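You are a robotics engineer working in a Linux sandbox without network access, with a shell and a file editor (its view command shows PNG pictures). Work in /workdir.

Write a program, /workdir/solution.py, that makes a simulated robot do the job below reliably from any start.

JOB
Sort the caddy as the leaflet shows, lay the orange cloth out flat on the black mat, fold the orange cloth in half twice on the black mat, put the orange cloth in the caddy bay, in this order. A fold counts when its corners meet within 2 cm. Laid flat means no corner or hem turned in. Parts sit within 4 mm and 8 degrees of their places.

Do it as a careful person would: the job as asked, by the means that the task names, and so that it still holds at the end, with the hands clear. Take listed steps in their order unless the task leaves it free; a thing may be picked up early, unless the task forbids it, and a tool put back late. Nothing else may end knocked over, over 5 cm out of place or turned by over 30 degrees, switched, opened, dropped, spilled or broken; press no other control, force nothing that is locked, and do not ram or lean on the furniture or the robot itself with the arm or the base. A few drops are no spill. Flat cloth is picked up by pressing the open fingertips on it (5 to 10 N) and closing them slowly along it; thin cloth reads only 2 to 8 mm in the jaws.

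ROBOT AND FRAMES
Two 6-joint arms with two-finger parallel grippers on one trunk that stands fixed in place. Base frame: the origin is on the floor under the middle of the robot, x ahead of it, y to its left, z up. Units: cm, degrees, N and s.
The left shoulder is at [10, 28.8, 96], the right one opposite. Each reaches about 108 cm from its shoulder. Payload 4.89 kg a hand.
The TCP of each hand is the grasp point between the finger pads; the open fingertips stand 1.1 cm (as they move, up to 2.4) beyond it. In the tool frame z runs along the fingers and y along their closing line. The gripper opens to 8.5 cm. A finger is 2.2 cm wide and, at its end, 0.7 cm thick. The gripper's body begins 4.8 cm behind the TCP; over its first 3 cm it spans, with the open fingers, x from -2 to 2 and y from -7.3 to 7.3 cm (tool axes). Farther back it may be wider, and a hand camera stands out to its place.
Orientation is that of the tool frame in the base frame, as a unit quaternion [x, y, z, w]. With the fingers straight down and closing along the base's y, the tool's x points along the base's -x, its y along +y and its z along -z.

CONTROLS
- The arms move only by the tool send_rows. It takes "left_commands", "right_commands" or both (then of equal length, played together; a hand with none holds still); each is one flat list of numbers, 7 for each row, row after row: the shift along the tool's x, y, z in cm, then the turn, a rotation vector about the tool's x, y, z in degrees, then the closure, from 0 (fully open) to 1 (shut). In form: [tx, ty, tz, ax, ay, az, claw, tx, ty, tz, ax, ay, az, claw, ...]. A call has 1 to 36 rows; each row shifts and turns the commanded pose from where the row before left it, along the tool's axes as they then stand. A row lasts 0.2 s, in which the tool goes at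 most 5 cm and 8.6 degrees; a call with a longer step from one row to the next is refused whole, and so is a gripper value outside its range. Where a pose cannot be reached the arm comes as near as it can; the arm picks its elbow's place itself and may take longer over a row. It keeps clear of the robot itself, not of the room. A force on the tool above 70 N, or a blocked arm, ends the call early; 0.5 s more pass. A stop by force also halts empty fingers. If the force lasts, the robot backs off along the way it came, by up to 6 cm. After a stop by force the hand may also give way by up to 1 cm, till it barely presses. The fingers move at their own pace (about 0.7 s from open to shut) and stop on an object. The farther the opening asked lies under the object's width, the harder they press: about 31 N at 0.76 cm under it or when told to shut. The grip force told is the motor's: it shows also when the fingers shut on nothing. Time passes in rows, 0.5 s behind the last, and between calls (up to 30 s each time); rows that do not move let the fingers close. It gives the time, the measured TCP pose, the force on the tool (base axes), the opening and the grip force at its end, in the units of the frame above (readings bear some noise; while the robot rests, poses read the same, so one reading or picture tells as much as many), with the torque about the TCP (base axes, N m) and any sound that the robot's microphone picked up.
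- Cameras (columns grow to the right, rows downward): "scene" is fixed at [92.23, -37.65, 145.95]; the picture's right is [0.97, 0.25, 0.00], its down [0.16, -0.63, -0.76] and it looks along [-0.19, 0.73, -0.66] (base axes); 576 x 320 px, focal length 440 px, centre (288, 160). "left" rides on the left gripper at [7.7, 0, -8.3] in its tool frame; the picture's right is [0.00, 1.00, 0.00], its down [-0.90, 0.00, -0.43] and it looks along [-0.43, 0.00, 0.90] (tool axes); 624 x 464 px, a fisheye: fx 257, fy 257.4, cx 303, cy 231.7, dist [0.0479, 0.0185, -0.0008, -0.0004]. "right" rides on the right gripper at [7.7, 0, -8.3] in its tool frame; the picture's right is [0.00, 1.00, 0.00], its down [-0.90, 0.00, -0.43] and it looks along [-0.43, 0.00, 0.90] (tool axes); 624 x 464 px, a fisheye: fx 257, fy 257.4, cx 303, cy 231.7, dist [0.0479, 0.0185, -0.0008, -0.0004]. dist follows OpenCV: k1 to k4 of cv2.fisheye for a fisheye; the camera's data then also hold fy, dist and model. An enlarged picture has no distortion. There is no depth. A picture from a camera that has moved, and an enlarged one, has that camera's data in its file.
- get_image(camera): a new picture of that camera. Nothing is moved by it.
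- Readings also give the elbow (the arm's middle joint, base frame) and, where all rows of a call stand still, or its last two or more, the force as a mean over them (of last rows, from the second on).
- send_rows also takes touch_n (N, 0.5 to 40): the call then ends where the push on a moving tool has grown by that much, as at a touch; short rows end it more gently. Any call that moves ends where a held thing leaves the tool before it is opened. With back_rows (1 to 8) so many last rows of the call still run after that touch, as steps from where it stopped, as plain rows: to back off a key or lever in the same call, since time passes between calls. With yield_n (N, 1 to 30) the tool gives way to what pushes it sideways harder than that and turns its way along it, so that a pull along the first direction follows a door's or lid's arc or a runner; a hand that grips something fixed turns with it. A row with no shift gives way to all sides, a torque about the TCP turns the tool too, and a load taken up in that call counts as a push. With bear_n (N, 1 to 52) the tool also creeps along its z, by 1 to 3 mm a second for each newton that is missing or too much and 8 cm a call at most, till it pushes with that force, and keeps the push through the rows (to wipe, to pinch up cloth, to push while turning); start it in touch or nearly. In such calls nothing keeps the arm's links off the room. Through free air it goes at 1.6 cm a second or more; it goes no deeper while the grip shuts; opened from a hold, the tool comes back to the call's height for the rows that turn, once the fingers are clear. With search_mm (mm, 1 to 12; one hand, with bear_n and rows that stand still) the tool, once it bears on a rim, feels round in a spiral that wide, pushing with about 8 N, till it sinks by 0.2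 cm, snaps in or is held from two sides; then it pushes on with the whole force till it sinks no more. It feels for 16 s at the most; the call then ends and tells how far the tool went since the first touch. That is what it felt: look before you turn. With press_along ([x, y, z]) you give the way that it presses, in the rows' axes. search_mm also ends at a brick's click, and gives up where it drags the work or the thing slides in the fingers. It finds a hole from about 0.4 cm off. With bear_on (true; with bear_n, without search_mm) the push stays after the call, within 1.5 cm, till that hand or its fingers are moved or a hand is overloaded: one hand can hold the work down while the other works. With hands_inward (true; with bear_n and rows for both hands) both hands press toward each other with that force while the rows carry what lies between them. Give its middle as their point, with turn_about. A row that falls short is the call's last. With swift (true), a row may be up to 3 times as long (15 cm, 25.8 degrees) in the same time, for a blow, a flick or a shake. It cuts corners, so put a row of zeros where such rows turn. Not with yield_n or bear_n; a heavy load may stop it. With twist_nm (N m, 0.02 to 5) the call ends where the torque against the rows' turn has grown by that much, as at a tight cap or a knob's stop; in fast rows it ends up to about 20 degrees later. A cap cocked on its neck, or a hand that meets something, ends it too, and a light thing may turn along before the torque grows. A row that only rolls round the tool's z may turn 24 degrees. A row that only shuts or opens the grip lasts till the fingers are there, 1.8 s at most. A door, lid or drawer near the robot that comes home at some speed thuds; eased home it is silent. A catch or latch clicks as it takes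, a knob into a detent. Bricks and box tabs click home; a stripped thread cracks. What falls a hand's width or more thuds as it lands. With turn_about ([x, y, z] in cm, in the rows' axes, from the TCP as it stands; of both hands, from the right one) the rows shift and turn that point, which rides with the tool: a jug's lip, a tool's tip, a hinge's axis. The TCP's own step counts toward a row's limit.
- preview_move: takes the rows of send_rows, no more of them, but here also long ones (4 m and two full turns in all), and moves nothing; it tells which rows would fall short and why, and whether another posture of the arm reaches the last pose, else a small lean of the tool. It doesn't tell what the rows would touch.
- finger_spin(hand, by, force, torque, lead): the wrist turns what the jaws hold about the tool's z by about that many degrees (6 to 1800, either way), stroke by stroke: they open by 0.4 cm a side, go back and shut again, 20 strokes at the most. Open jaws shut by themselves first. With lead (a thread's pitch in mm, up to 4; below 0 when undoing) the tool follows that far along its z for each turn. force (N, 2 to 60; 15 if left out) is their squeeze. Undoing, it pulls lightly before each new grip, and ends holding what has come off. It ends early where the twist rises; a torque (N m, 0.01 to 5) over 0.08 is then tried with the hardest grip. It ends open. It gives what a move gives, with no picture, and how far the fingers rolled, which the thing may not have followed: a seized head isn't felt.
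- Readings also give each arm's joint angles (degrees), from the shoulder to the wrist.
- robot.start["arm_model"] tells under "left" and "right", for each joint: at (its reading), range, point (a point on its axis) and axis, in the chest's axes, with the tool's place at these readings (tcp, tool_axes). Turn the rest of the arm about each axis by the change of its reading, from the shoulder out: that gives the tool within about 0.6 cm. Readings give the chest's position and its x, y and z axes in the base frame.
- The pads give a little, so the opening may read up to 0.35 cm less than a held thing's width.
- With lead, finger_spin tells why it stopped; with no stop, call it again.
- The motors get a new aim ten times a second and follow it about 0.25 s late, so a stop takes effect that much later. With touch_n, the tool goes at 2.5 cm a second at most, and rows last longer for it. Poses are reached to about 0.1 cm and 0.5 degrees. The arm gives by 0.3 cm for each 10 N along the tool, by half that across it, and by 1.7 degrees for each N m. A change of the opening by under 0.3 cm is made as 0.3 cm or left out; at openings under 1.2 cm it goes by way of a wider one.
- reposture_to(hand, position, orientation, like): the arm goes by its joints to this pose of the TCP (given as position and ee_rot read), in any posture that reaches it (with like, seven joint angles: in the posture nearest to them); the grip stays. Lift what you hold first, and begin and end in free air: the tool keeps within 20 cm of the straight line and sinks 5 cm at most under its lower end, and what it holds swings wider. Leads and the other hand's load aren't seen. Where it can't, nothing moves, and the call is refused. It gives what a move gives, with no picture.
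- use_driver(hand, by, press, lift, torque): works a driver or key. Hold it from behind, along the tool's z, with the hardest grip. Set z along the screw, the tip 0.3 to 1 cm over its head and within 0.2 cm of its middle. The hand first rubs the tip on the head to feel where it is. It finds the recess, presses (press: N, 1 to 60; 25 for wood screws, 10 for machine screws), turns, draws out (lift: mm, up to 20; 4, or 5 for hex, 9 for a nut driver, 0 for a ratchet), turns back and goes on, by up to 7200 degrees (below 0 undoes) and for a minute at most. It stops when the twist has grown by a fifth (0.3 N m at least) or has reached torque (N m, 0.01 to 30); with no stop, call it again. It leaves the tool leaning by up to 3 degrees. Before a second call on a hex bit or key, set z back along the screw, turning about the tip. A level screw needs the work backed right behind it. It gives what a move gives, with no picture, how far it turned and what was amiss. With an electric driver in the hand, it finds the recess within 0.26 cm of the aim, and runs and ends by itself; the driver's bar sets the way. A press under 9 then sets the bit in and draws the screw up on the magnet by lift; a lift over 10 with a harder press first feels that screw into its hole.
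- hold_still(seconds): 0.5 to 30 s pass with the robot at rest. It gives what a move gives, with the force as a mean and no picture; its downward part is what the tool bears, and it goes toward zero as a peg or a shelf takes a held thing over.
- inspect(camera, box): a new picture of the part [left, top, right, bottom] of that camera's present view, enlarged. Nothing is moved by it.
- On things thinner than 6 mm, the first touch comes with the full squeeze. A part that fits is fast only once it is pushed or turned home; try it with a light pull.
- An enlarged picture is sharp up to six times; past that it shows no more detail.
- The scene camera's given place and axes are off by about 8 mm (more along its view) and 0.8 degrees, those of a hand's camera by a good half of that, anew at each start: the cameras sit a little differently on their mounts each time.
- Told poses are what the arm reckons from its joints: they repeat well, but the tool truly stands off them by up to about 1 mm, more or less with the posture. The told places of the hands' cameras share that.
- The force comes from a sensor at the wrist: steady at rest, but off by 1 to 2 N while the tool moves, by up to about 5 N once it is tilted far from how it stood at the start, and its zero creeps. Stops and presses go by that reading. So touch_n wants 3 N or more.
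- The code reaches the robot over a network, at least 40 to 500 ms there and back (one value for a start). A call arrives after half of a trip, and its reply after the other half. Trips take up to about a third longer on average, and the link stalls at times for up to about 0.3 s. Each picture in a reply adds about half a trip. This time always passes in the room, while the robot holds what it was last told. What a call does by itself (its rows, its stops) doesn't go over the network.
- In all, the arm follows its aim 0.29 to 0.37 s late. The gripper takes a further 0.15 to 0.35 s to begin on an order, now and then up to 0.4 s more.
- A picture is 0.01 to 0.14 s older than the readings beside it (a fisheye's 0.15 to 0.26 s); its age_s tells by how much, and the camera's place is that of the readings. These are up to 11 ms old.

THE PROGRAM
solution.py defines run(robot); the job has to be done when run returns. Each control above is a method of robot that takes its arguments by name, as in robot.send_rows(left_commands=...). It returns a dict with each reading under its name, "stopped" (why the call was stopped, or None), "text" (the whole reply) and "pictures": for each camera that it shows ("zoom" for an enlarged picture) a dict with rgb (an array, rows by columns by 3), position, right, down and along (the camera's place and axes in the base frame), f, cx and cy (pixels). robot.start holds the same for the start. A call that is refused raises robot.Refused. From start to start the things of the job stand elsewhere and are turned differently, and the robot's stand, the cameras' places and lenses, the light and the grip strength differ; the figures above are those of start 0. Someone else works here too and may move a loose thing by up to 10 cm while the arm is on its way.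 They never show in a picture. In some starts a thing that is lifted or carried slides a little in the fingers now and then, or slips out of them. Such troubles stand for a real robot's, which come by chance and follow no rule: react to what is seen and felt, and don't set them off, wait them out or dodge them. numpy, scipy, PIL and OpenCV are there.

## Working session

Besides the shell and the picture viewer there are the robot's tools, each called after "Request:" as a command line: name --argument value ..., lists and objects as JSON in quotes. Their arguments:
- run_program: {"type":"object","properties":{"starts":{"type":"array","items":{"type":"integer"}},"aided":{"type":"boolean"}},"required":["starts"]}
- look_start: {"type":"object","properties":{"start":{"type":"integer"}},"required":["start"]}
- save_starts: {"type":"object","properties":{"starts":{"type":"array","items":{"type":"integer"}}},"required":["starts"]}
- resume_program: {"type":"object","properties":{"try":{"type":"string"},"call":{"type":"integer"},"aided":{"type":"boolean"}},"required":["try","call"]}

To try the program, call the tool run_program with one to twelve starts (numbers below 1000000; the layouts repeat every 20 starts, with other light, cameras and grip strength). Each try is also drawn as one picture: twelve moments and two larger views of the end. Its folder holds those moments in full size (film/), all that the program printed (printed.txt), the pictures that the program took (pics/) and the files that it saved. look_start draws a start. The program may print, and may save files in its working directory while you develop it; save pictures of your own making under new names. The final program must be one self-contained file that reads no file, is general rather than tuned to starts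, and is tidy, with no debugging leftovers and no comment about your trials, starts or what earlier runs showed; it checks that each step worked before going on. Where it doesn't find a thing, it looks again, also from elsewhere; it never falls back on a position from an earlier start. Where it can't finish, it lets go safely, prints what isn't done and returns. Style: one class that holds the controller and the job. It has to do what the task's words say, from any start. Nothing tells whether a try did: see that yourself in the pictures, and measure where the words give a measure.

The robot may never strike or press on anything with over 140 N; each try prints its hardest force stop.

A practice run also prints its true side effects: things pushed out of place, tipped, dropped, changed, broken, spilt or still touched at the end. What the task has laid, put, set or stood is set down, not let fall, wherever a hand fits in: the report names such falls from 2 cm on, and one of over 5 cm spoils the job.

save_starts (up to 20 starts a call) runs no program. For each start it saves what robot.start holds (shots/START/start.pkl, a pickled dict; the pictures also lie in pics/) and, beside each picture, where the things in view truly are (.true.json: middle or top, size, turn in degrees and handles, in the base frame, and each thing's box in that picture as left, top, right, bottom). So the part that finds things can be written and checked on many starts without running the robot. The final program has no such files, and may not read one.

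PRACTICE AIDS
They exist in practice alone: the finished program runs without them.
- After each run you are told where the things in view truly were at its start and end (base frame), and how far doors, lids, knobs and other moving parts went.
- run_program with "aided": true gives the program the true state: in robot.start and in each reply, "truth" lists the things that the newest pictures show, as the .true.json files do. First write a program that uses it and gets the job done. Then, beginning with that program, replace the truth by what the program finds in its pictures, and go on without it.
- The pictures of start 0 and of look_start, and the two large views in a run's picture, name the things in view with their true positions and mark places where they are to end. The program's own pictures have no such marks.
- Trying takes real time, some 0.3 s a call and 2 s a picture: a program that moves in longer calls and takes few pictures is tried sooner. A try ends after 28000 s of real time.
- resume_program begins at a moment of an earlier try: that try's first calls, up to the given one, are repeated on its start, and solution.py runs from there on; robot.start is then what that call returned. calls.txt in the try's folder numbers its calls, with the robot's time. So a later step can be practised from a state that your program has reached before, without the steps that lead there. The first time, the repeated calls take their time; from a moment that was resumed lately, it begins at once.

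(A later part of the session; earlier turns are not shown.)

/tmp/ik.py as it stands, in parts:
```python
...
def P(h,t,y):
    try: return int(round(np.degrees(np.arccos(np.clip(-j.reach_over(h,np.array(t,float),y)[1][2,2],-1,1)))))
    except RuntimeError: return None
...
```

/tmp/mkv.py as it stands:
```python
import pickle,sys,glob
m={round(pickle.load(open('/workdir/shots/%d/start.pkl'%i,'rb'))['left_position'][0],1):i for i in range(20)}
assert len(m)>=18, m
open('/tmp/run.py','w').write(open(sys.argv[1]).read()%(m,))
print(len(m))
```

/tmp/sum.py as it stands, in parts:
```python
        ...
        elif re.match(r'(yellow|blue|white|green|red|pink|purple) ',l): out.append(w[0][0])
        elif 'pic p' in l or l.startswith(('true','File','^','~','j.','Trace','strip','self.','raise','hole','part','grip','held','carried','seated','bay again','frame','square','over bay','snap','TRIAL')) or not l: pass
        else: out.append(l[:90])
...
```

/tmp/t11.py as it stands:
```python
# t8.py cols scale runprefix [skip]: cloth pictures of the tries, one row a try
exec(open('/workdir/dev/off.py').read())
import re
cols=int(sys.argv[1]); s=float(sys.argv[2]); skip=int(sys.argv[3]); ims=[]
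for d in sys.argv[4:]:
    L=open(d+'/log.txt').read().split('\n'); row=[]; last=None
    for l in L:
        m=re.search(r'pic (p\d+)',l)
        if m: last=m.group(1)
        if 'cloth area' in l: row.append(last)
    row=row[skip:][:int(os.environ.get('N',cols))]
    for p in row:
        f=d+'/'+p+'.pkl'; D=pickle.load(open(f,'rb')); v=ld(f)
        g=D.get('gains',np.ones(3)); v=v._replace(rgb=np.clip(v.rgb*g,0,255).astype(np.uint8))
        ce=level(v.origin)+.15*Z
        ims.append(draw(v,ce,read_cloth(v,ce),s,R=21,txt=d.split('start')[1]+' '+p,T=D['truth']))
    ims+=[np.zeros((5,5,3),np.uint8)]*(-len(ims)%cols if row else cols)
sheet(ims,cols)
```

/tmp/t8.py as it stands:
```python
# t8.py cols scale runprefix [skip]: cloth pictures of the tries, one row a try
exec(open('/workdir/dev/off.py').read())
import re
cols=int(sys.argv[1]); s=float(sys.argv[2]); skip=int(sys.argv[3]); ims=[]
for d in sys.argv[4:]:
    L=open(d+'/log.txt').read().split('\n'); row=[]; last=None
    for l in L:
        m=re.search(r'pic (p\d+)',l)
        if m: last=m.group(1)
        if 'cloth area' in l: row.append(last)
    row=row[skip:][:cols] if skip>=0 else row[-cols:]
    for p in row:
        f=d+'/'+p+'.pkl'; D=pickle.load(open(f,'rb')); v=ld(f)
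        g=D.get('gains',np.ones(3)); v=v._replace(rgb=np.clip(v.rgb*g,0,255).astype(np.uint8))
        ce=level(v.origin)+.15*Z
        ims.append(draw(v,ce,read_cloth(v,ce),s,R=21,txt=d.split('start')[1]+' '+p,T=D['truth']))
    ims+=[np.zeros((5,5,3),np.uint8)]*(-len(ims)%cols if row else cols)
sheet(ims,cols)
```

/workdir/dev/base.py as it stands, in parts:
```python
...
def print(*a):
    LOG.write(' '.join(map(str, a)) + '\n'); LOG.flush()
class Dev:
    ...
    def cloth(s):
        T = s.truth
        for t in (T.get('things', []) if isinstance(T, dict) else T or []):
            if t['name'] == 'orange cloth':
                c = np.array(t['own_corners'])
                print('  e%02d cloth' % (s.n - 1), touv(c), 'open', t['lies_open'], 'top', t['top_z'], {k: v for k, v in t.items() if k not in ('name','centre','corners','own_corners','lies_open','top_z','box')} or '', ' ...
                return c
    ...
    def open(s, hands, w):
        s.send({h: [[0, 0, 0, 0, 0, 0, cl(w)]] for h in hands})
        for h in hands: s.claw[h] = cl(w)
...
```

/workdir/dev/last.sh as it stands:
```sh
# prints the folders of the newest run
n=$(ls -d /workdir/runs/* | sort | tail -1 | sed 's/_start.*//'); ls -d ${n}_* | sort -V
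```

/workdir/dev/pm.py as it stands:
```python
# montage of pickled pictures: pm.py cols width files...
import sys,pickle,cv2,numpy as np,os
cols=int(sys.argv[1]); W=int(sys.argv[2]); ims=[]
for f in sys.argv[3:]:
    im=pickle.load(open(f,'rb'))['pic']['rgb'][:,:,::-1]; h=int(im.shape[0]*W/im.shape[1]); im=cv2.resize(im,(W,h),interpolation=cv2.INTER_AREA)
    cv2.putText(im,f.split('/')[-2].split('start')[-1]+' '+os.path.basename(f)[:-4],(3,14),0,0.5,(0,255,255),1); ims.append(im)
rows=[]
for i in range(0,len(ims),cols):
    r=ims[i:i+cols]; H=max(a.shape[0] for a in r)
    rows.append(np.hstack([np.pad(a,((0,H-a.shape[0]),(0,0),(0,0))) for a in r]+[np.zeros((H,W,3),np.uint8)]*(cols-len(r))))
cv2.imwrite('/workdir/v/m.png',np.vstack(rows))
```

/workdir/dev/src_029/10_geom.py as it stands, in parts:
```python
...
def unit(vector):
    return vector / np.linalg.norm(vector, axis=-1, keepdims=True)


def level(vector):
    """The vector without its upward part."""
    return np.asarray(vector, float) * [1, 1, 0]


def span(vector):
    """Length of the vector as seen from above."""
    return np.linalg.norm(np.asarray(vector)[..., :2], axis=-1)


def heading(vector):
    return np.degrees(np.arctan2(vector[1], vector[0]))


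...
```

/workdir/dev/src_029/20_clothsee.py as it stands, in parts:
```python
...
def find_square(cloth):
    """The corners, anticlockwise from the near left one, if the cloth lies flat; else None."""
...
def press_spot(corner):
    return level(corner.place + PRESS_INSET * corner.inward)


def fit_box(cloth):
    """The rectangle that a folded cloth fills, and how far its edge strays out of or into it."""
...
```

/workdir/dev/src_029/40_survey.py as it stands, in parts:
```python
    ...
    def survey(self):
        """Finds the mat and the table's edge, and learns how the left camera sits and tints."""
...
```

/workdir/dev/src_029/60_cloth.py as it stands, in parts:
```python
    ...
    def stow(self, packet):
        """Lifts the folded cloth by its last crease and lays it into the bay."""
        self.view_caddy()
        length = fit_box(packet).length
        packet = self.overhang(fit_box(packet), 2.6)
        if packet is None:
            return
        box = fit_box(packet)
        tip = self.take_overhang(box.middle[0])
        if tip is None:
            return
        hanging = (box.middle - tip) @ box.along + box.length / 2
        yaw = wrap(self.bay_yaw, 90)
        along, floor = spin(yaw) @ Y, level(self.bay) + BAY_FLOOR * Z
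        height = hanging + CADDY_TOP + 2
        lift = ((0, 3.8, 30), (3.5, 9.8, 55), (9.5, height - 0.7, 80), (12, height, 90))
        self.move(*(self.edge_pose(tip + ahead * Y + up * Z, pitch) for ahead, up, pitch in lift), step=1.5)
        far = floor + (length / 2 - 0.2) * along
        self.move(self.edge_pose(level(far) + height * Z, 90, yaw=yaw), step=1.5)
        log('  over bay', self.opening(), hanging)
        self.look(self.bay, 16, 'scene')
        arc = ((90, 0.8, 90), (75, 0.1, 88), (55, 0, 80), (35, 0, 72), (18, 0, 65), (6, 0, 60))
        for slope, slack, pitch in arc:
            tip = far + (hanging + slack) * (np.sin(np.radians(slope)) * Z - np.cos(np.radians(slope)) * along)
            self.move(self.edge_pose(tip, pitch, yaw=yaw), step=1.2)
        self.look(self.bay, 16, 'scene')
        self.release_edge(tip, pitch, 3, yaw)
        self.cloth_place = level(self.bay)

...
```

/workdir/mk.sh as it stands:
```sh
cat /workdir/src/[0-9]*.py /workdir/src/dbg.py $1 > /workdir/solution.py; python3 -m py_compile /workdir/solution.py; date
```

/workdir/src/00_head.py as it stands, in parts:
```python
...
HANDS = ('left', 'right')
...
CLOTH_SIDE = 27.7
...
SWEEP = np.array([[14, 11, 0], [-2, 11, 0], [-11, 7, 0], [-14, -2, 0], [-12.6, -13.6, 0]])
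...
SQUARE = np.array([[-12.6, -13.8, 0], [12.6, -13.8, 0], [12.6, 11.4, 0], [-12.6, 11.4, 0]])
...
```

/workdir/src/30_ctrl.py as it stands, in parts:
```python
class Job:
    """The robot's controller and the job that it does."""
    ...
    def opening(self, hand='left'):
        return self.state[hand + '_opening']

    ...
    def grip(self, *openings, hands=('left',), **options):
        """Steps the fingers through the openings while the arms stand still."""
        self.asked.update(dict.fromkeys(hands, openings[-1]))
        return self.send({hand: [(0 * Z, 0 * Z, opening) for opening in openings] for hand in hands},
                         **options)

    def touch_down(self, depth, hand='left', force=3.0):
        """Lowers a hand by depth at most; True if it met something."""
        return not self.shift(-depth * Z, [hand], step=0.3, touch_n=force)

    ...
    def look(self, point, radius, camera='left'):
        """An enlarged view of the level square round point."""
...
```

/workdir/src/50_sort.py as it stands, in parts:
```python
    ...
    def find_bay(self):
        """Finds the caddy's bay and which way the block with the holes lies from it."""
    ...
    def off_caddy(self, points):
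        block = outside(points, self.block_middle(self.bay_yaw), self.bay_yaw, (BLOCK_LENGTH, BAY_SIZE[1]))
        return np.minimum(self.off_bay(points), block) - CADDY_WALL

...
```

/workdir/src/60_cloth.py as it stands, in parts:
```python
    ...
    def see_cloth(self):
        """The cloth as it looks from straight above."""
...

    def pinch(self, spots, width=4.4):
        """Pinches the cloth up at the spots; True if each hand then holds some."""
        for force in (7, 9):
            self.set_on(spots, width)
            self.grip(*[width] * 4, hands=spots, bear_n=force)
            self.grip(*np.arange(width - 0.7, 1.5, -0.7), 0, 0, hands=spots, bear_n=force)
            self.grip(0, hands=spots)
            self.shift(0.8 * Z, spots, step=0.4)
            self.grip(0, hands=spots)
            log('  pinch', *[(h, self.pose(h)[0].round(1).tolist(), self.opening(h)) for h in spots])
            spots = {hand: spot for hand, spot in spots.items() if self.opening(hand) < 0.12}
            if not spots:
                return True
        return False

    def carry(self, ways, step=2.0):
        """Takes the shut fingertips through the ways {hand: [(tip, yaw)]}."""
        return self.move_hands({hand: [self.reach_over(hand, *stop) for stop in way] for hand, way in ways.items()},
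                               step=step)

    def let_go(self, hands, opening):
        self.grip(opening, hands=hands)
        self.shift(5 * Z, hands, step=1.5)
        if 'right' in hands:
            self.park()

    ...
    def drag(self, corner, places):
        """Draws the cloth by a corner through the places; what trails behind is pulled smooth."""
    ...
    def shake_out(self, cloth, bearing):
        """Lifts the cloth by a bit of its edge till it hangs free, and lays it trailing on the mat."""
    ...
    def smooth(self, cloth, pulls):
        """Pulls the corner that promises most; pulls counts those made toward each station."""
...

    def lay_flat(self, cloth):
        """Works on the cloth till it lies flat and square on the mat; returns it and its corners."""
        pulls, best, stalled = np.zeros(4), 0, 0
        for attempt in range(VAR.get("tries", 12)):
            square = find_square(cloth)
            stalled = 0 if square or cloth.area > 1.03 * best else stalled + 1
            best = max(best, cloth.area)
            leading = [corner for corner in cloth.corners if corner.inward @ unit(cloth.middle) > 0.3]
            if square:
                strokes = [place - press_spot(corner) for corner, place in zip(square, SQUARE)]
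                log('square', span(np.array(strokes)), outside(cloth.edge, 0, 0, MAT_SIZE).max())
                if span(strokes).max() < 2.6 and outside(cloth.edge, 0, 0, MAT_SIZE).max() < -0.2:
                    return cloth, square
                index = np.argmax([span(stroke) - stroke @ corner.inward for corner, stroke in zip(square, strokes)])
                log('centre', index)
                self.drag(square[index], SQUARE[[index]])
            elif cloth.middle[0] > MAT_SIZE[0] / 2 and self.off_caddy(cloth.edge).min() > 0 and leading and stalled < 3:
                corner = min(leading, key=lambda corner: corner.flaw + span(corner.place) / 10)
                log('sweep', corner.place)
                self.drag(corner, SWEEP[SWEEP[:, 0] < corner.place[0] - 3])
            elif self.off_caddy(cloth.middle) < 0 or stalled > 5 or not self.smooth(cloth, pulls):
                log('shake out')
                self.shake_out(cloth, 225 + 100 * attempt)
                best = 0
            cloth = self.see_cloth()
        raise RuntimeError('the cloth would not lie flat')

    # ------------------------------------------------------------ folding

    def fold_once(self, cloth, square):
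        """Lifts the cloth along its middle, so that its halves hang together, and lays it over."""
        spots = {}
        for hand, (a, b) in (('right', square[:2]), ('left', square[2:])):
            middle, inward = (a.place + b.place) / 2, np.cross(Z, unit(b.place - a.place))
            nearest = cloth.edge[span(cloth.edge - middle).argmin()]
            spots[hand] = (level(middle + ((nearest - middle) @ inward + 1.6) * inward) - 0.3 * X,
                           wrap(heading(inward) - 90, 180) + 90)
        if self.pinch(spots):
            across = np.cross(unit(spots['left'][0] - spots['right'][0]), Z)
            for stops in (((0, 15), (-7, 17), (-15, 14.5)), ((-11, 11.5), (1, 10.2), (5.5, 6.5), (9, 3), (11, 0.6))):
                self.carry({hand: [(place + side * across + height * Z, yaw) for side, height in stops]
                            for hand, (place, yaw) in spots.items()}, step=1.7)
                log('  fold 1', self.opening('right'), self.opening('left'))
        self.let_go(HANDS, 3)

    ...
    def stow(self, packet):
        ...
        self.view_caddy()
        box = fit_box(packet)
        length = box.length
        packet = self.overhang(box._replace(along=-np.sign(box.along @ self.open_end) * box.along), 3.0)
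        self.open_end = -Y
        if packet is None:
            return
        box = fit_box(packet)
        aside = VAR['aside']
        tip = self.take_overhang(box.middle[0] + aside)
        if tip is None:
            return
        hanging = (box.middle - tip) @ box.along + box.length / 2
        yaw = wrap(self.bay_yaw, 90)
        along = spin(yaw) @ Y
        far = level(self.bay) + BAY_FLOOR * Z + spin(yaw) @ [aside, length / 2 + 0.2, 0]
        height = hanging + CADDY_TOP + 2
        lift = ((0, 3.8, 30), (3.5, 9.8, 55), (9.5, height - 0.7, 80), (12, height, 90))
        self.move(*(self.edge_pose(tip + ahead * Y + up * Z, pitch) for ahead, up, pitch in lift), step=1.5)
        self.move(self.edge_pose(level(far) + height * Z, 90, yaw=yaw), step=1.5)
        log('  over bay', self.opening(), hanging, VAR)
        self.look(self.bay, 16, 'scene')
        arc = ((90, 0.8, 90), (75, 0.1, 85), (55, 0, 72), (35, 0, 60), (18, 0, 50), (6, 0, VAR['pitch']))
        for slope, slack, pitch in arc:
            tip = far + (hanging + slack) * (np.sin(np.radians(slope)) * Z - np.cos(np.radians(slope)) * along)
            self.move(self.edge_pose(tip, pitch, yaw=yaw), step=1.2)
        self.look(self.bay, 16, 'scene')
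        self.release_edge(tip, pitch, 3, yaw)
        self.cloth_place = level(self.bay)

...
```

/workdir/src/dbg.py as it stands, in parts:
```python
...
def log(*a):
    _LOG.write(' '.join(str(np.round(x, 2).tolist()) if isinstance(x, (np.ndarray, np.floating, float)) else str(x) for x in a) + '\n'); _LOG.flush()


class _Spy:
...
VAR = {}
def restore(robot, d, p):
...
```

```bash
cd /workdir && cp -r src dev/src_034 && grep -h 'fold 1\|fold 2\|over bay' runs/02[5-9]*/log.txt runs/03*/log.txt | awk '{ if ($1=="fold" && $2=="1") { if ($3<0.12||$4<0.12) print "f1",$0; n1++} else if ($1=="fold") { if ($3<0.12) print "f2",$0; n2++} else { if ($3<0.12) print "ob",$0; n3++} } END {print n1,n2,n3}'
cat /tmp/ik.py
python3 - <<'E'
import re
p='/workdir/src/60_cloth.py'; s=open(p).read()
s=s.replace("aside = VAR['aside']","aside = 2.5").replace("VAR['pitch']","40").replace('range(VAR.get("tries", 12))','range(14)')
s=s.replace(", hanging, VAR)",", hanging)").replace("        self.look(self.bay, 16, 'scene')\n","")
s=s.replace("def pinch(self, spots, width=4.4)","def pinch(self, spots, width=5.0)")
s=s.replace("@ inward + 1.6) * inward) - 0.3 * X,","@ inward + 1.2) * inward),")
open(p,'w').write(s)
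E
grep -n "VAR" src/[0-9]*.py
```

```text
52 24 18
exec(open('/workdir/dev/off.py').read())
class R: start=pickle.load(open('/workdir/shots/0/start.pkl','rb'))
j=Job(R); j.origin,j.axes=TRUE; j.table_edge=-20
def P(h,t,y):
    try: return int(round(np.degrees(np.arccos(np.clip(-j.reach_over(h,np.array(t,float),y)[1][2,2],-1,1)))))
    except RuntimeError: return None
if __name__=='__main__':
    for y in (-14,-11.5):
        for z in (17,14,10,3): print(y,z,[P('right',(x,y,z),90) for x in (-20,-17,-14,-10,-5,0,5,12)])
    print([P('left',(x,11,10),90) for x in (-20,-17,-14,-10,-5,0,5,12)])
    for pitch in (90,70,60,50,40,30,20):
        print(pitch,[None if a is None else a.round().astype(int).tolist() for a in [j.joints('left',*j.edge_pose(np.array([x,-10.5,1.7]),pitch)[:2]) for x in (28,31)]])
    for yaw in range(-180,181,45): 
        a=j.joints('left',np.array([4,0,3.]),attitude(yaw)); print(yaw,None if a is None else a.round())
```

```bash
cd /workdir && cat > /tmp/ik2.py <<'E'
__name__='x'
exec(open('/tmp/ik.py').read())
for h,ys in (('right',(-16,-14,-12,-9,-6)),('left',(9,12,15,18))):
  for y in ys:
    for z in (30,20,10,0): print(h,y,z,[P(h,(x,y,z),90) for x in (-24,-20,-15,-10,0,10,15,20,24)])
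E
python3 /tmp/ik2.py
```

```text
right -16 30 [32, 28, 24, 20, 12, 8, 8, 8, 8]
right -16 20 [24, 20, 16, 12, 4, 4, 0, 0, 4]
right -16 10 [20, 16, 8, 8, 0, 0, 0, 0, 0]
right -16 0 [16, 12, 8, 4, 0, 0, 0, 0, 0]
right -14 30 [36, 32, 28, 24, 16, 12, 12, 12, 12]
right -14 20 [28, 24, 20, 16, 8, 8, 4, 4, 8]
right -14 10 [24, 20, 16, 12, 4, 0, 0, 0, 0]
right -14 0 [24, 16, 12, 8, 4, 0, 0, 0, 0]
right -12 30 [40, 36, 32, 28, 20, 16, 16, 16, 16]
right -12 20 [32, 28, 24, 20, 12, 12, 8, 8, 12]
right -12 10 [28, 24, 20, 16, 8, 4, 4, 4, 4]
right -12 0 [28, 24, 16, 12, 8, 4, 4, 4, 4]
right -9 30 [None, None, 36, 32, 28, 24, 24, 24, 24]
right -9 20 [40, 36, 32, 28, 20, 16, 16, 16, 16]
right -9 10 [36, 32, 24, 20, 16, 12, 12, 12, 12]
right -9 0 [40, 32, 24, 20, 12, 8, 8, 8, 8]
right -6 30 [None, None, None, 40, 32, 28, 28, 28, 28]
right -6 20 [None, None, 40, 32, 28, 24, 24, 24, 24]
right -6 10 [None, 40, 36, 28, 24, 20, 20, 16, 20]
right -6 0 [None, None, 32, 28, 20, 16, 16, 16, 16]
left 9 30 [0, 0, 0, 0, 0, 0, 0, 0, 10]
left 9 20 [0, 0, 0, 0, 0, 0, 0, 0, 0]
left 9 10 [0, 0, 0, 0, 0, 0, 0, 0, 0]
left 9 0 [0, 0, 0, 0, 0, 0, 0, 0, 0]
left 12 30 [0, 0, 0, 0, 0, 0, 0, 0, 10]
left 12 20 [0, 0, 0, 0, 0, 0, 0, 0, 0]
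left 12 10 [0, 0, 0, 0, 0, 0, 0, 0, 0]
left 12 0 [0, 0, 0, 0, 0, 0, 0, 0, 0]
left 15 30 [0, 0, 0, 0, 0, 0, 0, 10, 20]
left 15 20 [0, 0, 0, 0, 0, 0, 0, 0, 10]
left 15 10 [0, 0, 0, 0, 0, 0, 0, 0, 0]
left 15 0 [0, 0, 0, 0, 0, 0, 0, 0, 0]
left 18 30 [0, 0, 0, 0, 0, 0, 0, 10, 20]
left 18 20 [0, 0, 0, 0, 0, 0, 0, 0, 10]
left 18 10 [0, 0, 0, 0, 0, 0, 0, 0, 0]
left 18 0 [0, 0, 0, 0, 0, 0, 0, 0, 0]
```

```bash
cd /workdir && python3 - <<'E'
p='/workdir/src/60_cloth.py'; s=open(p).read()
new='''    def hang_out(self, cloth):
        """Hangs the cloth by a side hem, so that what is turned in falls out, and lays it down again.

        False if no such hem lies clear.
        """
        def flaw(near, far):
            hem = far.place - near.place
            return near.flaw + far.flaw + abs(span(hem) - CLOTH_SIDE) / 2 + 6 * (1 - unit(hem)[1])

        pairs = [pair for pair in itertools.permutations(cloth.corners, 2) if flaw(*pair) < 3]
        if not pairs:
            return False
        near, far = min(pairs, key=lambda pair: flaw(*pair))
        along = unit(far.place - near.place)
        side = np.sign(np.cross(along, Z) @ (near.place - cloth.middle))
        log('hang', near.place, far.place, side, flaw(near, far))
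        if near.place[1] > -12 or abs(near.place[0]) > 18:
            self.drag(near, SQUARE[[int(side > 0)]])
            return True
        inward = side * np.cross(Z, along)
        spots = {'right': (level(near.place + 2.9 * inward + 1.2 * along), heading(along)),
                 'left': (level(far.place + 2.9 * inward - 1.2 * along), heading(along))}
        if self.pinch(spots):
            half = span(spots['left'][0] - spots['right'][0]) / 2 * Y
            middle = SQUARE.mean(0)
            for stops in (((5, 15), (-6, 29), (-20, 29)), ((-16, 25), (-2, 20), (6, 10), (10, 4), (11.5, 0.6))):
                self.carry({hand: [(middle + end + side * x * X + z * Z, 90) for x, z in stops]
                            for hand, end in (('right', -half), ('left', half))}, step=1.7)
                log('  hung', self.opening('right'), self.opening('left'))
                self.look(np.array([0, 0, 10]), 26, 'scene')
            self.cloth_place = middle
        self.let_go(HANDS, 5)
        return True

    def lay_flat(self'''
s=s.replace("    def lay_flat(self",new)
open(p,'w').write(s)
E
cat > /tmp/run6.py <<'E'


def run(robot):
    try:
        j = restore(robot, '032_start2', 'p011')
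        c = j.see_cloth()
        for _ in range(2):
            j.hang_out(c)
            c = j.see_cloth()
            if 'hung' in open('log.txt').read(): break
        j.lay_flat(c)
    except Exception:
        log(_tb.format_exc()[-600:])
E
sh mk.sh /tmp/run6.py; sed -n 55,68p runs/032_start2/calls.txt | cut -c1-120
```

```text
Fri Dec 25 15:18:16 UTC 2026
55 115.4 s send_rows
56 116.5 s send_rows
57 116.8 s inspect
58 120.3 s send_rows
59 122.6 s send_rows
60 124.2 s send_rows
61 127.3 s send_rows
62 129.1 s send_rows
63 132.3 s send_rows
64 133.4 s send_rows
65 133.7 s inspect
66 138.8 s send_rows
67 141.4 s send_rows
68 142.9 s send_rows
```

Request:
resume_program --try "032_start2" --call 64 --aided true

```text
start 2: the program ran to its end; ended at 483 s after 143 calls; force stops 0; side effects: none; picture: runs/035_start2/film.png
truly, at the start (base frame, cm): blue guitar polish bottle middle [83.8, 27.0, 79.1], turned -45.0 degrees; yellow fretboard oil bottle middle [88.5, 22.3, 78.6], turned -45.0 degrees; green string cleaner bottle middle [77.4, 25.2, 78.1], turned -45.0 degrees; white nut lubricant bottle middle [86.8, 15.9, 77.6], turned -45.0 degrees; red wax pot middle [75.7, 18.9, 76.5], turned -45.0 degrees; purple coarse fret eraser middle [80.4, 14.2, 76.7], turned -45.0 degrees; pink fine fret eraser middle [82.1, 20.6, 76.7], turned -45.0 degrees; orange cloth middle [96.6, 35.7, 75.6], its own corners [[96.6, 45.8, 74.1], [87.1, 35.0, 74.1], [99.2, 26.5, 74.1], [108.1, 36.4, 74.2]], 32% lying open; black mat top [66.5, 44.6, 74.2], turned -45.0 degrees; caddy bay top [82.1, 20.6, 74.7], turned -45.0 degrees; blue t-shirt middle [32.9, 81.8, 77.1], its own corners (two of the hem, then the upper outer ends) [[25.4, 80.7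, 74.4], [29.5, 80.1, 74.4], [39.2, 78.3, 74.3], [22.3, 84.5, 74.3]], the middle of its top edge [43.8, 88.8, 75.6], 18% lying open; care kit caddy middle [86.3, 16.3, 75.3], turned -45.0 degrees
truly, at the end (base frame, cm): blue guitar polish bottle middle [83.8, 27.0, 79.1], turned -45.0 degrees; yellow fretboard oil bottle middle [88.5, 22.3, 78.6], turned -45.0 degrees; green string cleaner bottle middle [77.4, 25.2, 78.1], turned -45.0 degrees; white nut lubricant bottle middle [86.8, 15.9, 77.6], turned -45.0 degrees; red wax pot middle [75.7, 18.9, 76.5], turned -45.0 degrees; purple coarse fret eraser middle [80.4, 14.2, 76.7], turned -45.0 degrees; pink fine fret eraser middle [82.1, 20.6, 76.7], turned -45.0 degrees; orange cloth middle [66.5, 48.3, 74.4], its own corners [[67.8, 68.6, 74.3], [47.5, 49.9, 74.2], [63.7, 31.2, 75.7], [85.6, 47.0, 74.3]], 99% lying open; black mat top [66.5, 44.6, 74.2], turned -45.0 degrees; caddy bay top [82.1, 20.6, 74.7], turned -45.0 degrees
```

```bash
cd /workdir && cat runs/035_start2/log.txt | cut -c1-200; N=12 python3 /tmp/t11.py 6 6 0 runs/035_start2
```

```text
  #3 pic p001 left
  #6 pic p002 left
     true cloth [[-7.7, 8.3, 0.3], [-12.8, -13.9, 0.3], [15.0, -17.5, 0.3], [13.0, 10.3, 0.4]] 0.86 2.6
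     cloth area 0.84 [2.82, -4.23, 0.15] corners [15.2, -17.4]:0.4 [13.1, 10.7]:0.3 [-10.8, 6.9]:0.5 [-13.2, -14.0]:0.5 t 142.9 wall 2110
hang [15.25, -17.44, 0.15] [13.07, 10.67, 0.15] 1.0 0.97
  pinch ('right', [12.3, -16.4, 3.1], 0.25) ('left', [10.3, 9.3, 3.1], 0.25)
  hung 0.25 0.25
  #17 pic p003 scene
  hung 0.25 0.25
  #19 pic p004 scene
  #25 pic p005 left
     true cloth [[-8.2, 12.1, 0.3], [-7.0, -15.2, 0.3], [16.1, -14.1, 0.3], [9.1, 11.4, 0.3]] 0.77 3.0
     cloth area 0.76 [3.51, -1.73, 0.15] corners [16.3, -14.1]:2.0 [12.3, 11.9]:2.4 [-8.3, 12.2]:0.4 [-7.1, -15.2]:0.4 t 196.1 wall 2250
pull 3 [-8.31, 12.22, 0.15] 9.28
  #33 pic p006 left
     true cloth [[-16.4, 18.0, 0.3], [-14.7, -9.8, 0.3], [13.1, -7.9, 0.3], [4.8, 17.4, 0.3]] 0.92 2.0
     cloth area 0.92 [-2.31, 3.98, 0.15] corners [13.3, -8.0]:0.4 [8.0, 18.2]:0.3 [-16.5, 18.0]:0.3 [-14.9, -9.9]:0.4 t 212.1 wall 2294
pull 1 [13.3, -8.05, 0.15] 5.87
  #41 pic p007 left
     true cloth [[-8.5, 14.2, 0.3], [-12.7, -13.1, 0.3], [15.0, -17.2, 0.3], [11.9, 9.3, 0.3]] 0.93 2.0
     cloth area 0.92 [2.24, -2.35, 0.15] corners [15.1, -17.3]:0.4 [15.1, 9.4]:0.4 [-8.7, 14.4]:0.2 [-13.0, -13.2]:0.4 t 228.8 wall 2331
pull 2 [15.13, 9.42, 0.15] 4.7
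  #49 pic p008 left
     true cloth [[-9.3, 17.2, 0.3], [-7.3, -10.3, 0.3], [17.8, -8.8, 0.1], [11.9, 17.5, 0.3]] 0.88 2.1
     cloth area 0.89 [4.52, 3.94, 0.15] corners [17.8, -8.9]:2.9 [15.4, 18.3]:0.4 [-9.4, 17.5]:0.2 [-7.2, -10.4]:0.4 t 249.5 wall 2377
pull 0 [-7.25, -10.37, 0.15] 10.71
  #57 pic p009 left
     true cloth [[-16.3, 10.5, 0.3], [-16.6, -17.4, 0.3], [11.4, -16.9, 0.3], [4.8, 8.9, 0.3]] 0.94 2.1
     cloth area 0.92 [-3.29, -4.28, 0.15] corners [11.7, -17.1]:0.4 [8.1, 9.2]:0.4 [-16.5, 10.8]:0.4 [-16.5, -17.4]:0.3 t 271.2 wall 2417
pull 2 [8.12, 9.19, 0.15] 6.49
  #65 pic p010 left
     true cloth [[-9.3, 19.3, 0.1], [-9.6, -8.6, 0.3], [17.8, -7.8, 0.2], [12.0, 17.8, 0.3]] 0.92 2.1
     cloth area 0.9 [3.51, 4.67, 0.15] corners [17.9, -8.0]:1.4 [15.4, 18.4]:0.2 [-9.3, 19.3]:0.4 [-9.7, -8.6]:0.3 t 292.6 wall 2462
pull 0 [-9.7, -8.6, 0.15] 6.29
  #73 pic p011 left
     true cloth [[-17.6, 10.5, 0.3], [-16.4, -17.3, 0.3], [11.6, -15.2, 0.3], [3.6, 10.1, 0.3]] 0.95 1.9
     cloth area 0.92 [-3.88, -3.53, 0.15] corners [11.8, -15.3]:0.4 [6.9, 10.8]:0.4 [-17.7, 10.6]:0.2 [-16.5, -17.4]:0.4 t 313.8 wall 2498
pull 2 [6.88, 10.8, 0.15] 2.24
  #81 pic p012 left
     true cloth [[-9.4, 19.4, 0.1], [-9.9, -8.5, 0.3], [17.5, -8.1, 0.3], [11.9, 17.8, 0.3]] 0.91 2.1
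     cloth area 0.9 [3.27, 4.63, 0.15] corners [17.5, -8.2]:1.2 [15.3, 18.2]:0.3 [-9.4, 19.3]:0.4 [-10.1, -8.5]:0.4 t 335.0 wall 2539
shake out
  pinch ('left', [-7.1, -7.6, 3.2], 0.25)
  #95 pic p013 left
     true cloth [[-4.0, 7.7, 0.3], [-21.3, -7.4, 0.3], [-9.5, 2.3, 0.3], [9.8, -2.7, 0.3]] 0.57 3.3
     cloth area 0.55 [-6.86, -1.28, 0.15] corners [3.0, -10.1]:1.4 [10.0, -2.5]:0.2 [-5.8, 11.1]:0.7 [-23.1, -9.2]:2.1 [-21.2, -10.8]:2.6 t 378.8 wall 2653
pull 1 [2.98, -10.06, 0.15] 1.69
  #103 pic p014 left
     true cloth [[-1.3, 7.4, 0.3], [-15.4, -15.7, 0.3], [1.5, -6.7, 0.3], [17.8, -8.8, 0.1]] 0.71 3.1
     cloth area 0.69 [1.52, -8.7, 0.15] corners [-10.5, -19.3]:1.9 [-1.4, 7.6]:0.3 [-15.8, -16.2]:1.0 t 397.3 wall 2692
pull 3 [-1.37, 7.62, 0.15] 7.19
  #111 pic p015 left
     true cloth [[-15.9, 18.4, 0.3], [-21.8, -8.0, 0.3], [-0.3, -4.8, 0.3], [10.7, 10.6, 0.3]] 0.89 2.4
     cloth area 0.88 [-6.08, 2.59, 0.15] corners [3.9, -9.0]:1.8 [10.9, 10.9]:0.3 [-16.2, 18.8]:0.7 [-21.9, -8.1]:0.8 t 416.3 wall 2731
pull 1 [3.91, -8.97, 0.15] -0.4
  #119 pic p016 left
     true cloth [[-8.2, 7.6, 0.3], [-10.6, -19.6, 0.1], [10.9, -13.8, 0.3], [17.8, 3.9, 0.1]] 0.88 2.2
     cloth area 0.87 [3.34, -6.91, 0.15] corners [15.0, -17.7]:1.3 [17.6, 4.0]:0.5 [-8.4, 8.0]:0.6 [-10.9, -19.8]:1.0 t 433.3 wall 2777
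pull 3 [-8.38, 8.01, 0.15] 2.43
  #127 pic p017 left
     true cloth [[-16.1, 18.0, 0.3], [-18.5, -9.5, 0.3], [5.5, -11.9, 1.5], [11.6, 14.1, 0.3]] 0.98 1.9
     cloth area 0.98 [-3.49, 2.43, 0.15] corners [7.2, -12.4]:0.7 [11.7, 14.4]:0.4 [-16.4, 18.3]:0.7 [-18.7, -9.4]:0.6 t 450.0 wall 2819
pull 1 [7.18, -12.44, 0.15] -4.6
  #135 pic p018 left
     true cloth [[-11.3, 10.0, 0.3], [-10.5, -17.4, 0.3], [14.5, -17.3, 1.7], [16.2, 9.8, 0.3]] 0.99 1.8
     cloth area 0.98 [2.97, -3.84, 0.15] corners [15.9, -17.4]:0.6 [16.4, 10.0]:0.4 [-11.7, 10.3]:0.6 [-10.7, -17.6]:0.4 t 466.6 wall 2860
pull 3 [-11.65, 10.25, 0.15] -4.53
  #143 pic p019 left
     true cloth [[-16.1, 17.8, 0.3], [-17.3, -9.7, 0.2], [7.4, -11.6, 1.7], [11.8, 15.1, 0.3]] 0.99 1.8
     cloth area 0.98 [-2.82, 2.83, 0.15] corners [8.7, -11.9]:0.7 [11.9, 15.4]:0.4 [-16.3, 18.0]:0.4 [-17.6, -9.7]:0.8 t 482.9 wall 2890
Traceback (most recent call last):
  File "solution.py", line 1242, in run
    j.lay_flat(c)
    ~~~~~~~~~~^^^
  File "solution.py", line 1033, in lay_flat
    raise RuntimeError('the cloth would not lie flat')
RuntimeError: the cloth would not lie flat
```

View /workdir/v/m.png

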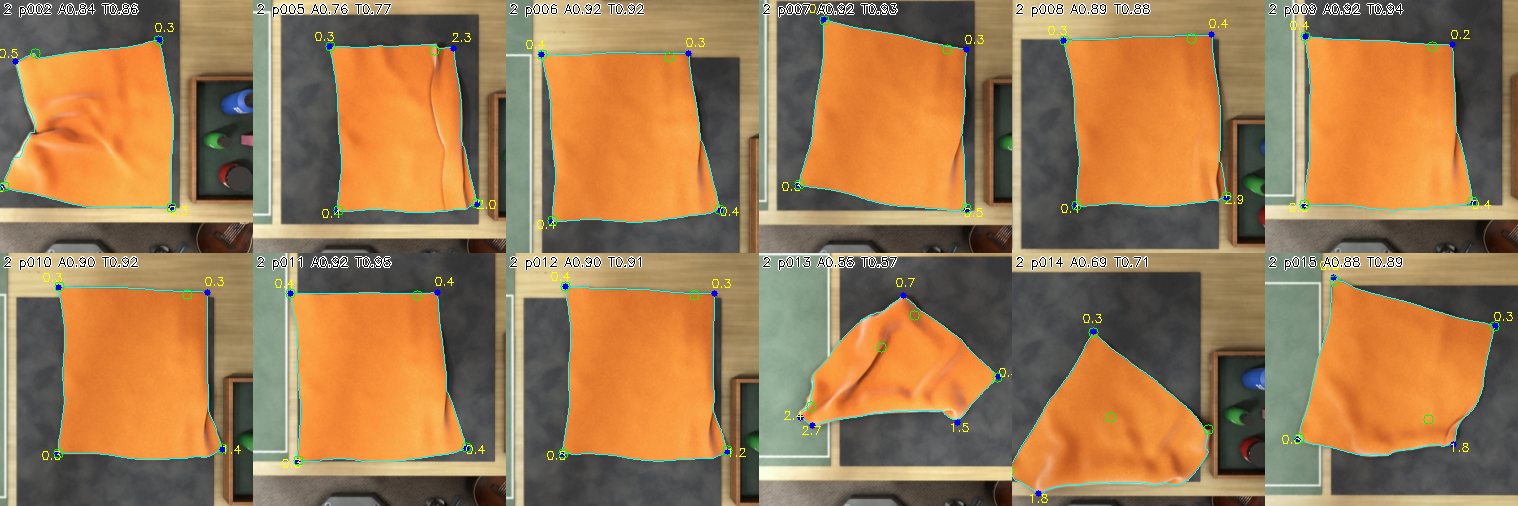

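```bash
cd /workdir && grep -n "def " dev/src_027/60_cloth.py; sed -n '/def hang_and_lay/,/def lay_flat/p' dev/src_027/60_cloth.py | head -50; python3 dev/pm.py 2 700 runs/035_start2/p003.pkl runs/035_start2/p004.pkl
```

```text
4:    def see_cloth(self):
21:    def reach_over(self, hand, tip, yaw, opening=0.0, steepest=40):
30:    def set_on(self, spots, opening):
40:    def pinch(self, spots, width=4.4):
56:    def carry(self, ways, step=2.0):
63:    def let_go(self, hands, opening=3.5):
69:    def slide(self, spots, by, opening, turn=0.0):
79:    def draw_out(self, cloth):
91:    def plan_hold(self, a, b, depth=2.85):
105:    def hang_and_lay(self, hold, width=4.4):
112:        def follow(*stops, step=2.0):
132:    def bring_round(self, cloth, a, b):
139:    def lay_flat(self):
177:    def fold_once(self, cloth, square):
194:    def edge_pose(self, tip, pitch, opening=0.0):
199:    def overhang(self, box, by):
207:    def take_overhang(self, x):
220:    def release_edge(self, opening):
227:    def fold_again(self, strip):
    def hang_and_lay(self, hold, width=4.4):
        """Lifts a hem till the cloth hangs, then lays it down across the mat, trailing behind."""
        if not self.pinch(hold.spots, width):
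            return self.let_go(HANDS)
        end = (CLOTH_SIDE / 2 - 5.05) * hold.way - X
        rows = {'right': -14.0 * Y, 'left': (hold.spacing - 14.0) * Y}

        def follow(*stops, step=2.0):
            return self.carry({hand: [(end + row - back * hold.way + height * Z, 90) for back, height in stops]
                               for hand, row in rows.items()}, step)

        self.shift(4 * Z, HANDS, step=1.5)
        follow((9, 21), (22, 28), (30, 25.5), step=2.5)
        log('  hung', self.opening('right'), self.opening('left'))
        follow((24, 21.5), (18, 17.5), (12, 12), (6, 6.5), (0, 2.8), (0, 1.2))
        follow((1.5, 0.25), step=0.4)
        for hand in HANDS:
            self.touch_down(1.8, hand)
        self.grip(0, 0, 0, hands=HANDS, bear_n=4)
        poses = {hand: self.pose(hand) for hand in HANDS}
        stops = [(opening, opening / 2 + 1.5 * opening / width) for opening in np.linspace(1.4, width, 6)]
        stops += [(width, width / 2 + 2)] * 3
        self.move_hands({hand: [(position + out * hold.way + (finger_length(opening) - finger_length(0)) * Z, axes, opening)
                                for opening, out in stops] for hand, (position, axes) in poses.items()}, bear_n=4)
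        self.cloth_place = -2 * Y
        self.let_go(HANDS, width)

    def bring_round(self, cloth, a, b):
        """Turns and slides the whole cloth so that both hands can take the hem from a to b."""
        turn = wrap(90 - heading(b.place - a.place), 180)
        near = min((spin(turn) @ (corner.place - cloth.middle))[1] for corner in (a, b))
        self.cloth_place = (-16 - near) * Y
        self.slide({'left': (cloth.middle, 55 - turn / 2)}, self.cloth_place - cloth.middle, FULL_OPENING, turn)

    def lay_flat(self):
```

View /workdir/v/m.png

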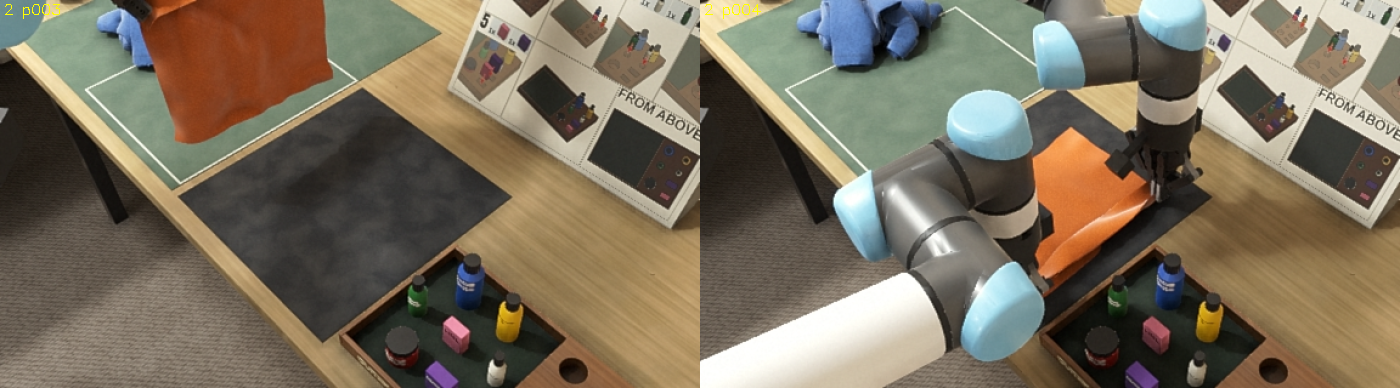

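```bash
cd /workdir && python3 - <<'E'
p='/workdir/src/60_cloth.py'; s=open(p).read()
s=s.replace("2.9 * inward","VAR['in'] * inward")
s=s.replace("""                self.look(np.array([0, 0, 10]), 26, 'scene')
            self.cloth_place = middle
""","""            self.cloth_place = middle
            if VAR['press']:
                for hand in HANDS:
                    self.touch_down(2, hand)
                self.grip(0, 0, 1.5, 2.2, 2.9, 3.6, 4.3, 5, 5, 5, hands=HANDS, bear_n=5)
""")
open(p,'w').write(s)
E
cat > /tmp/run6.py <<'E'


def run(robot):
    try:
        j = restore(robot, '032_start2', 'p011')
        c = j.see_cloth()
        for a, b in ((2.0, 0), (2.0, 1), (1.5, 0), (2.5, 1), (2.5, 0)):
            VAR.update({'in': a, 'press': b}); log('TRIAL', a, b)
            for _ in range(3):
                n = open('log.txt').read().count('hung')
                j.hang_out(c)
                c = j.see_cloth()
                if open('log.txt').read().count('hung') > n: break
            pulls = np.zeros(4)
            for _ in range(3):
                if find_square(c): log('FLAT'); break
                j.smooth(c, pulls); c = j.see_cloth()
    except Exception:
        log(_tb.format_exc()[-600:])
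E
sh mk.sh /tmp/run6.py
```

```text
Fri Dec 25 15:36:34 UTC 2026
```

Request:
resume_program --try "032_start2" --call 64 --aided true

```text
start 2: the program ran to its end; ended at 729 s after 217 calls; force stops 0; side effects: none; picture: runs/036_start2/film.png
truly, at the start (base frame, cm): blue guitar polish bottle middle [83.8, 27.0, 79.1], turned -45.0 degrees; yellow fretboard oil bottle middle [88.5, 22.3, 78.6], turned -45.0 degrees; green string cleaner bottle middle [77.4, 25.2, 78.1], turned -45.0 degrees; white nut lubricant bottle middle [86.8, 15.9, 77.6], turned -45.0 degrees; red wax pot middle [75.7, 18.9, 76.5], turned -45.0 degrees; purple coarse fret eraser middle [80.4, 14.2, 76.7], turned -45.0 degrees; pink fine fret eraser middle [82.1, 20.6, 76.7], turned -45.0 degrees; orange cloth middle [96.6, 35.7, 75.6], its own corners [[96.6, 45.8, 74.1], [87.1, 35.0, 74.1], [99.2, 26.5, 74.1], [108.1, 36.4, 74.2]], 32% lying open; black mat top [66.5, 44.6, 74.2], turned -45.0 degrees; caddy bay top [82.1, 20.6, 74.7], turned -45.0 degrees; blue t-shirt middle [32.9, 81.8, 77.1], its own corners (two of the hem, then the upper outer ends) [[25.4, 80.7, 74.4], [29.5, 80.1, 74.4], [39.2, 78.3, 74.3], [22.3, 84.5, 74.3]], the middle of its top edge [43.8, 88.8, 75.6], 18% lying open; care kit caddy middle [86.3, 16.3, 75.3], turned -45.0 degrees
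truly, at the end (base frame, cm): blue guitar polish bottle middle [83.8, 27.0, 79.1], turned -45.0 degrees; yellow fretboard oil bottle middle [88.5, 22.3, 78.6], turned -45.0 degrees; green string cleaner bottle middle [77.4, 25.2, 78.1], turned -45.0 degrees; white nut lubricant bottle middle [86.8, 15.9, 77.6], turned -45.0 degrees; red wax pot middle [75.7, 18.9, 76.5], turned -45.0 degrees; purple coarse fret eraser middle [80.4, 14.2, 76.7], turned -45.0 degrees; pink fine fret eraser middle [82.1, 20.6, 76.7], turned -45.0 degrees; orange cloth middle [62.9, 41.1, 74.3], its own corners [[60.4, 61.3, 74.3], [43.2, 39.4, 74.1], [65.1, 21.6, 74.3], [79.8, 43.7, 74.3]], 100% lying open; black mat top [66.5, 44.6, 74.2], turned -45.0 degrees; caddy bay top [82.1, 20.6, 74.7], turned -45.0 degrees
```

```bash
cd /workdir && sed -i "s/,'snap','TRIAL')/,'snap','hung')/" /tmp/sum.py; python3 /tmp/sum.py $(sh dev/last.sh); N=21 python3 /tmp/t11.py 7 5 0 $(sh dev/last.sh)
```

```text
2: | A0.84 TRIAL 2.0 0 hang [15.3, -17.26, 0.15] [13.06, 10.7, 0.15] 1.0 0.77 P0.25/0.29 | A0.93 pull3 | A0.98 pull1 | A0.97 pull2 | A0.94 TRIAL 2.0 1 hang [-7.37, -12.15, 0.15] [-11.31, 15.28, 0.15] -1.0 0.61 P0.25/0.25 | A0.91 pull2 | A1.02 FLAT TRIAL 1.5 0 hang [-13.52, -7.82, 0.15] [-12.46, 19.4, 0.15] -1.0 0.95 | A1.02 hang [14.26, -11.5, 0.15] [9.57, 16.23, 0.15] 1.0 0.88 | A1.02 hang [-14.26, -15.36, 0.15] [-15.63, 12.21, 0.15] -1.0 0.54 P0.25/0.25 | A0.92 pull2 | A1.02 FLAT TRIAL 2.5 1 hang [-12.56, -9.26, 0.15] [-12.72, 18.39, 0.15] -1.0 0.93 | A1.02 hang [-13.88, -15.16, 0.15] [-16.97, 12.51, 0.15] -1.0 0.82 P0.25/1.19 | A0.87 pull2 | A0.95 pull0 | A0.97 pull2 | A0.96 TRIAL 2.5 0 hang [-11.57, -2.8, 0.15] [-4.25, 23.89, 0.15] -1.0 0.86 | A0.98 hang [-13.75, -15.19, 0.15] [-15.37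, 12.72, 0.15] -1.0 0.74 P0.25/0.25 | A0.85 pull2 | A1.02 pull0 | A1.01 pull1 | A1.02
```

View /workdir/v/m.png

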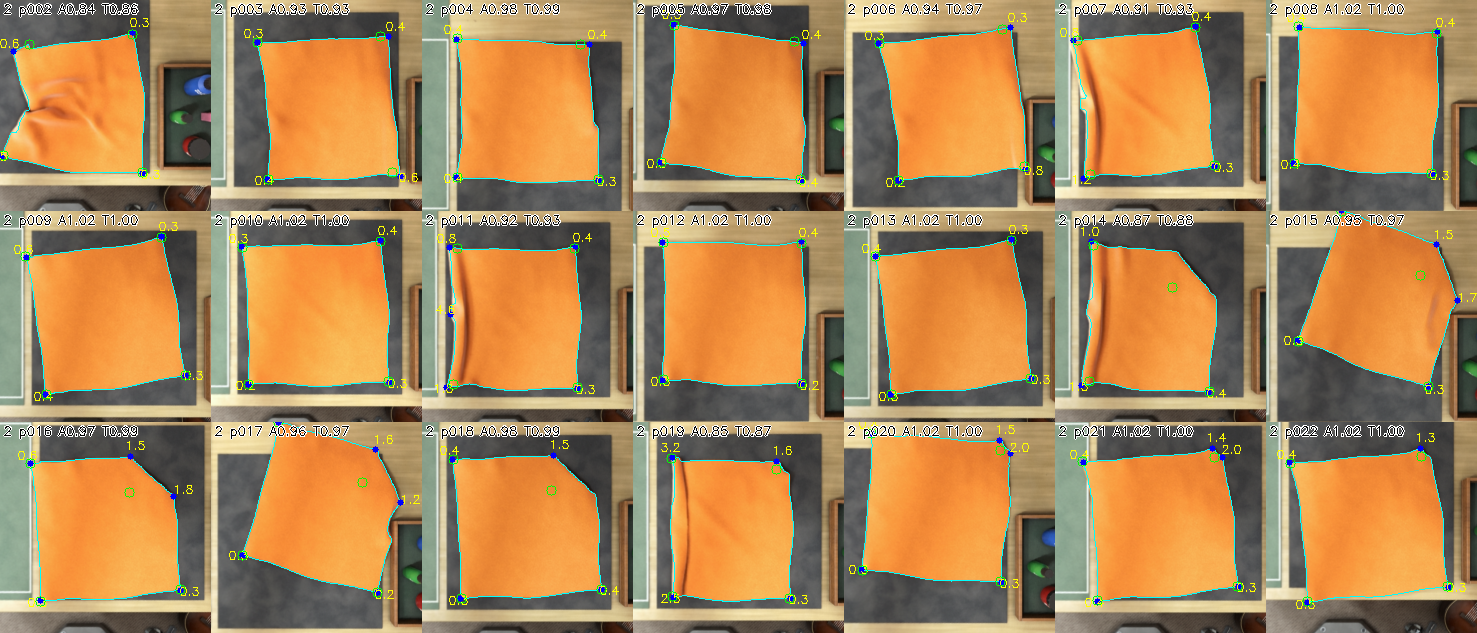

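```bash
cd /workdir && python3 - <<'E'
p='/workdir/src/60_cloth.py'; s=open(p).read()
s=s.replace("VAR['in'] * inward","1.7 * inward")
s=s.replace("""            if VAR['press']:
                for hand in HANDS:
                    self.touch_down(2, hand)
                self.grip(0, 0, 1.5, 2.2, 2.9, 3.6, 4.3, 5, 5, 5, hands=HANDS, bear_n=5)
""","""            for hand in HANDS:
                self.touch_down(2, hand)
            self.grip(0, 0, *np.linspace(1.5, 5, 6), 5, 5, hands=HANDS, bear_n=5)
""")
s=s.replace("""                corner = min(leading, key=lambda corner: corner.flaw + span(corner.place) / 10)
                log('sweep', corner.place)
                self.drag(corner, SWEEP[SWEEP[:, 0] < corner.place[0] - 3])
            elif self.off_caddy(cloth.middle) < 0 or stalled > 5 or not self.smooth(cloth, pulls):
                log('shake out')
                self.shake_out(cloth, 225 + 100 * attempt)
                best = 0
""","""                corner = min(leading, key=lambda corner: corner.flaw + span(corner.place) / 10)
                flank = max(leading, key=lambda corner: corner.place[1] - corner.place[0] / 2)
                if attempt == 0 and flank is not corner and VAR['P']:
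                    log('flank', flank.place)
                    self.drag(flank, [press_spot(flank) + VAR['P']])
                else:
                    log('sweep', corner.place)
                    self.drag(corner, SWEEP[SWEEP[:, 0] < corner.place[0] - 3])
            elif stalled > 2 and self.hang_out(cloth):
                if span(self.cloth_place - SQUARE.mean(0)) < 0.01:
                    best, pulls = 0, 0 * pulls
            elif self.off_caddy(cloth.middle) < 0 or stalled > 6 or not self.smooth(cloth, pulls):
                log('shake out')
                self.shake_out(cloth, 225 + 100 * attempt)
                best = 0
""").replace("range(14)","range(VAR.get('tries', 14))")
open(p,'w').write(s)
E
cat > /tmp/run3.py <<'E'


def run(robot):
    n = %s.get(round(robot.start['left_position'][0], 1), 0)
    VAR.update(P=[(-8, 0, 0), (-12, -1, 0)][n %% 2], tries=10)
    spy = _Spy(robot); j = Job(spy); spy.job = j
    try:
        j.survey(); j.find_bay()
        j.fold_once(*j.lay_flat(j.see_cloth()))
        log('state', 1, *fit_box(j.see_cloth()))
        log('DONE')
    except Exception:
        log(_tb.format_exc()[-400:])
E
python3 /tmp/mkv.py /tmp/run3.py; sh mk.sh /tmp/run.py
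```

```text
20
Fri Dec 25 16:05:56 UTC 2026
```

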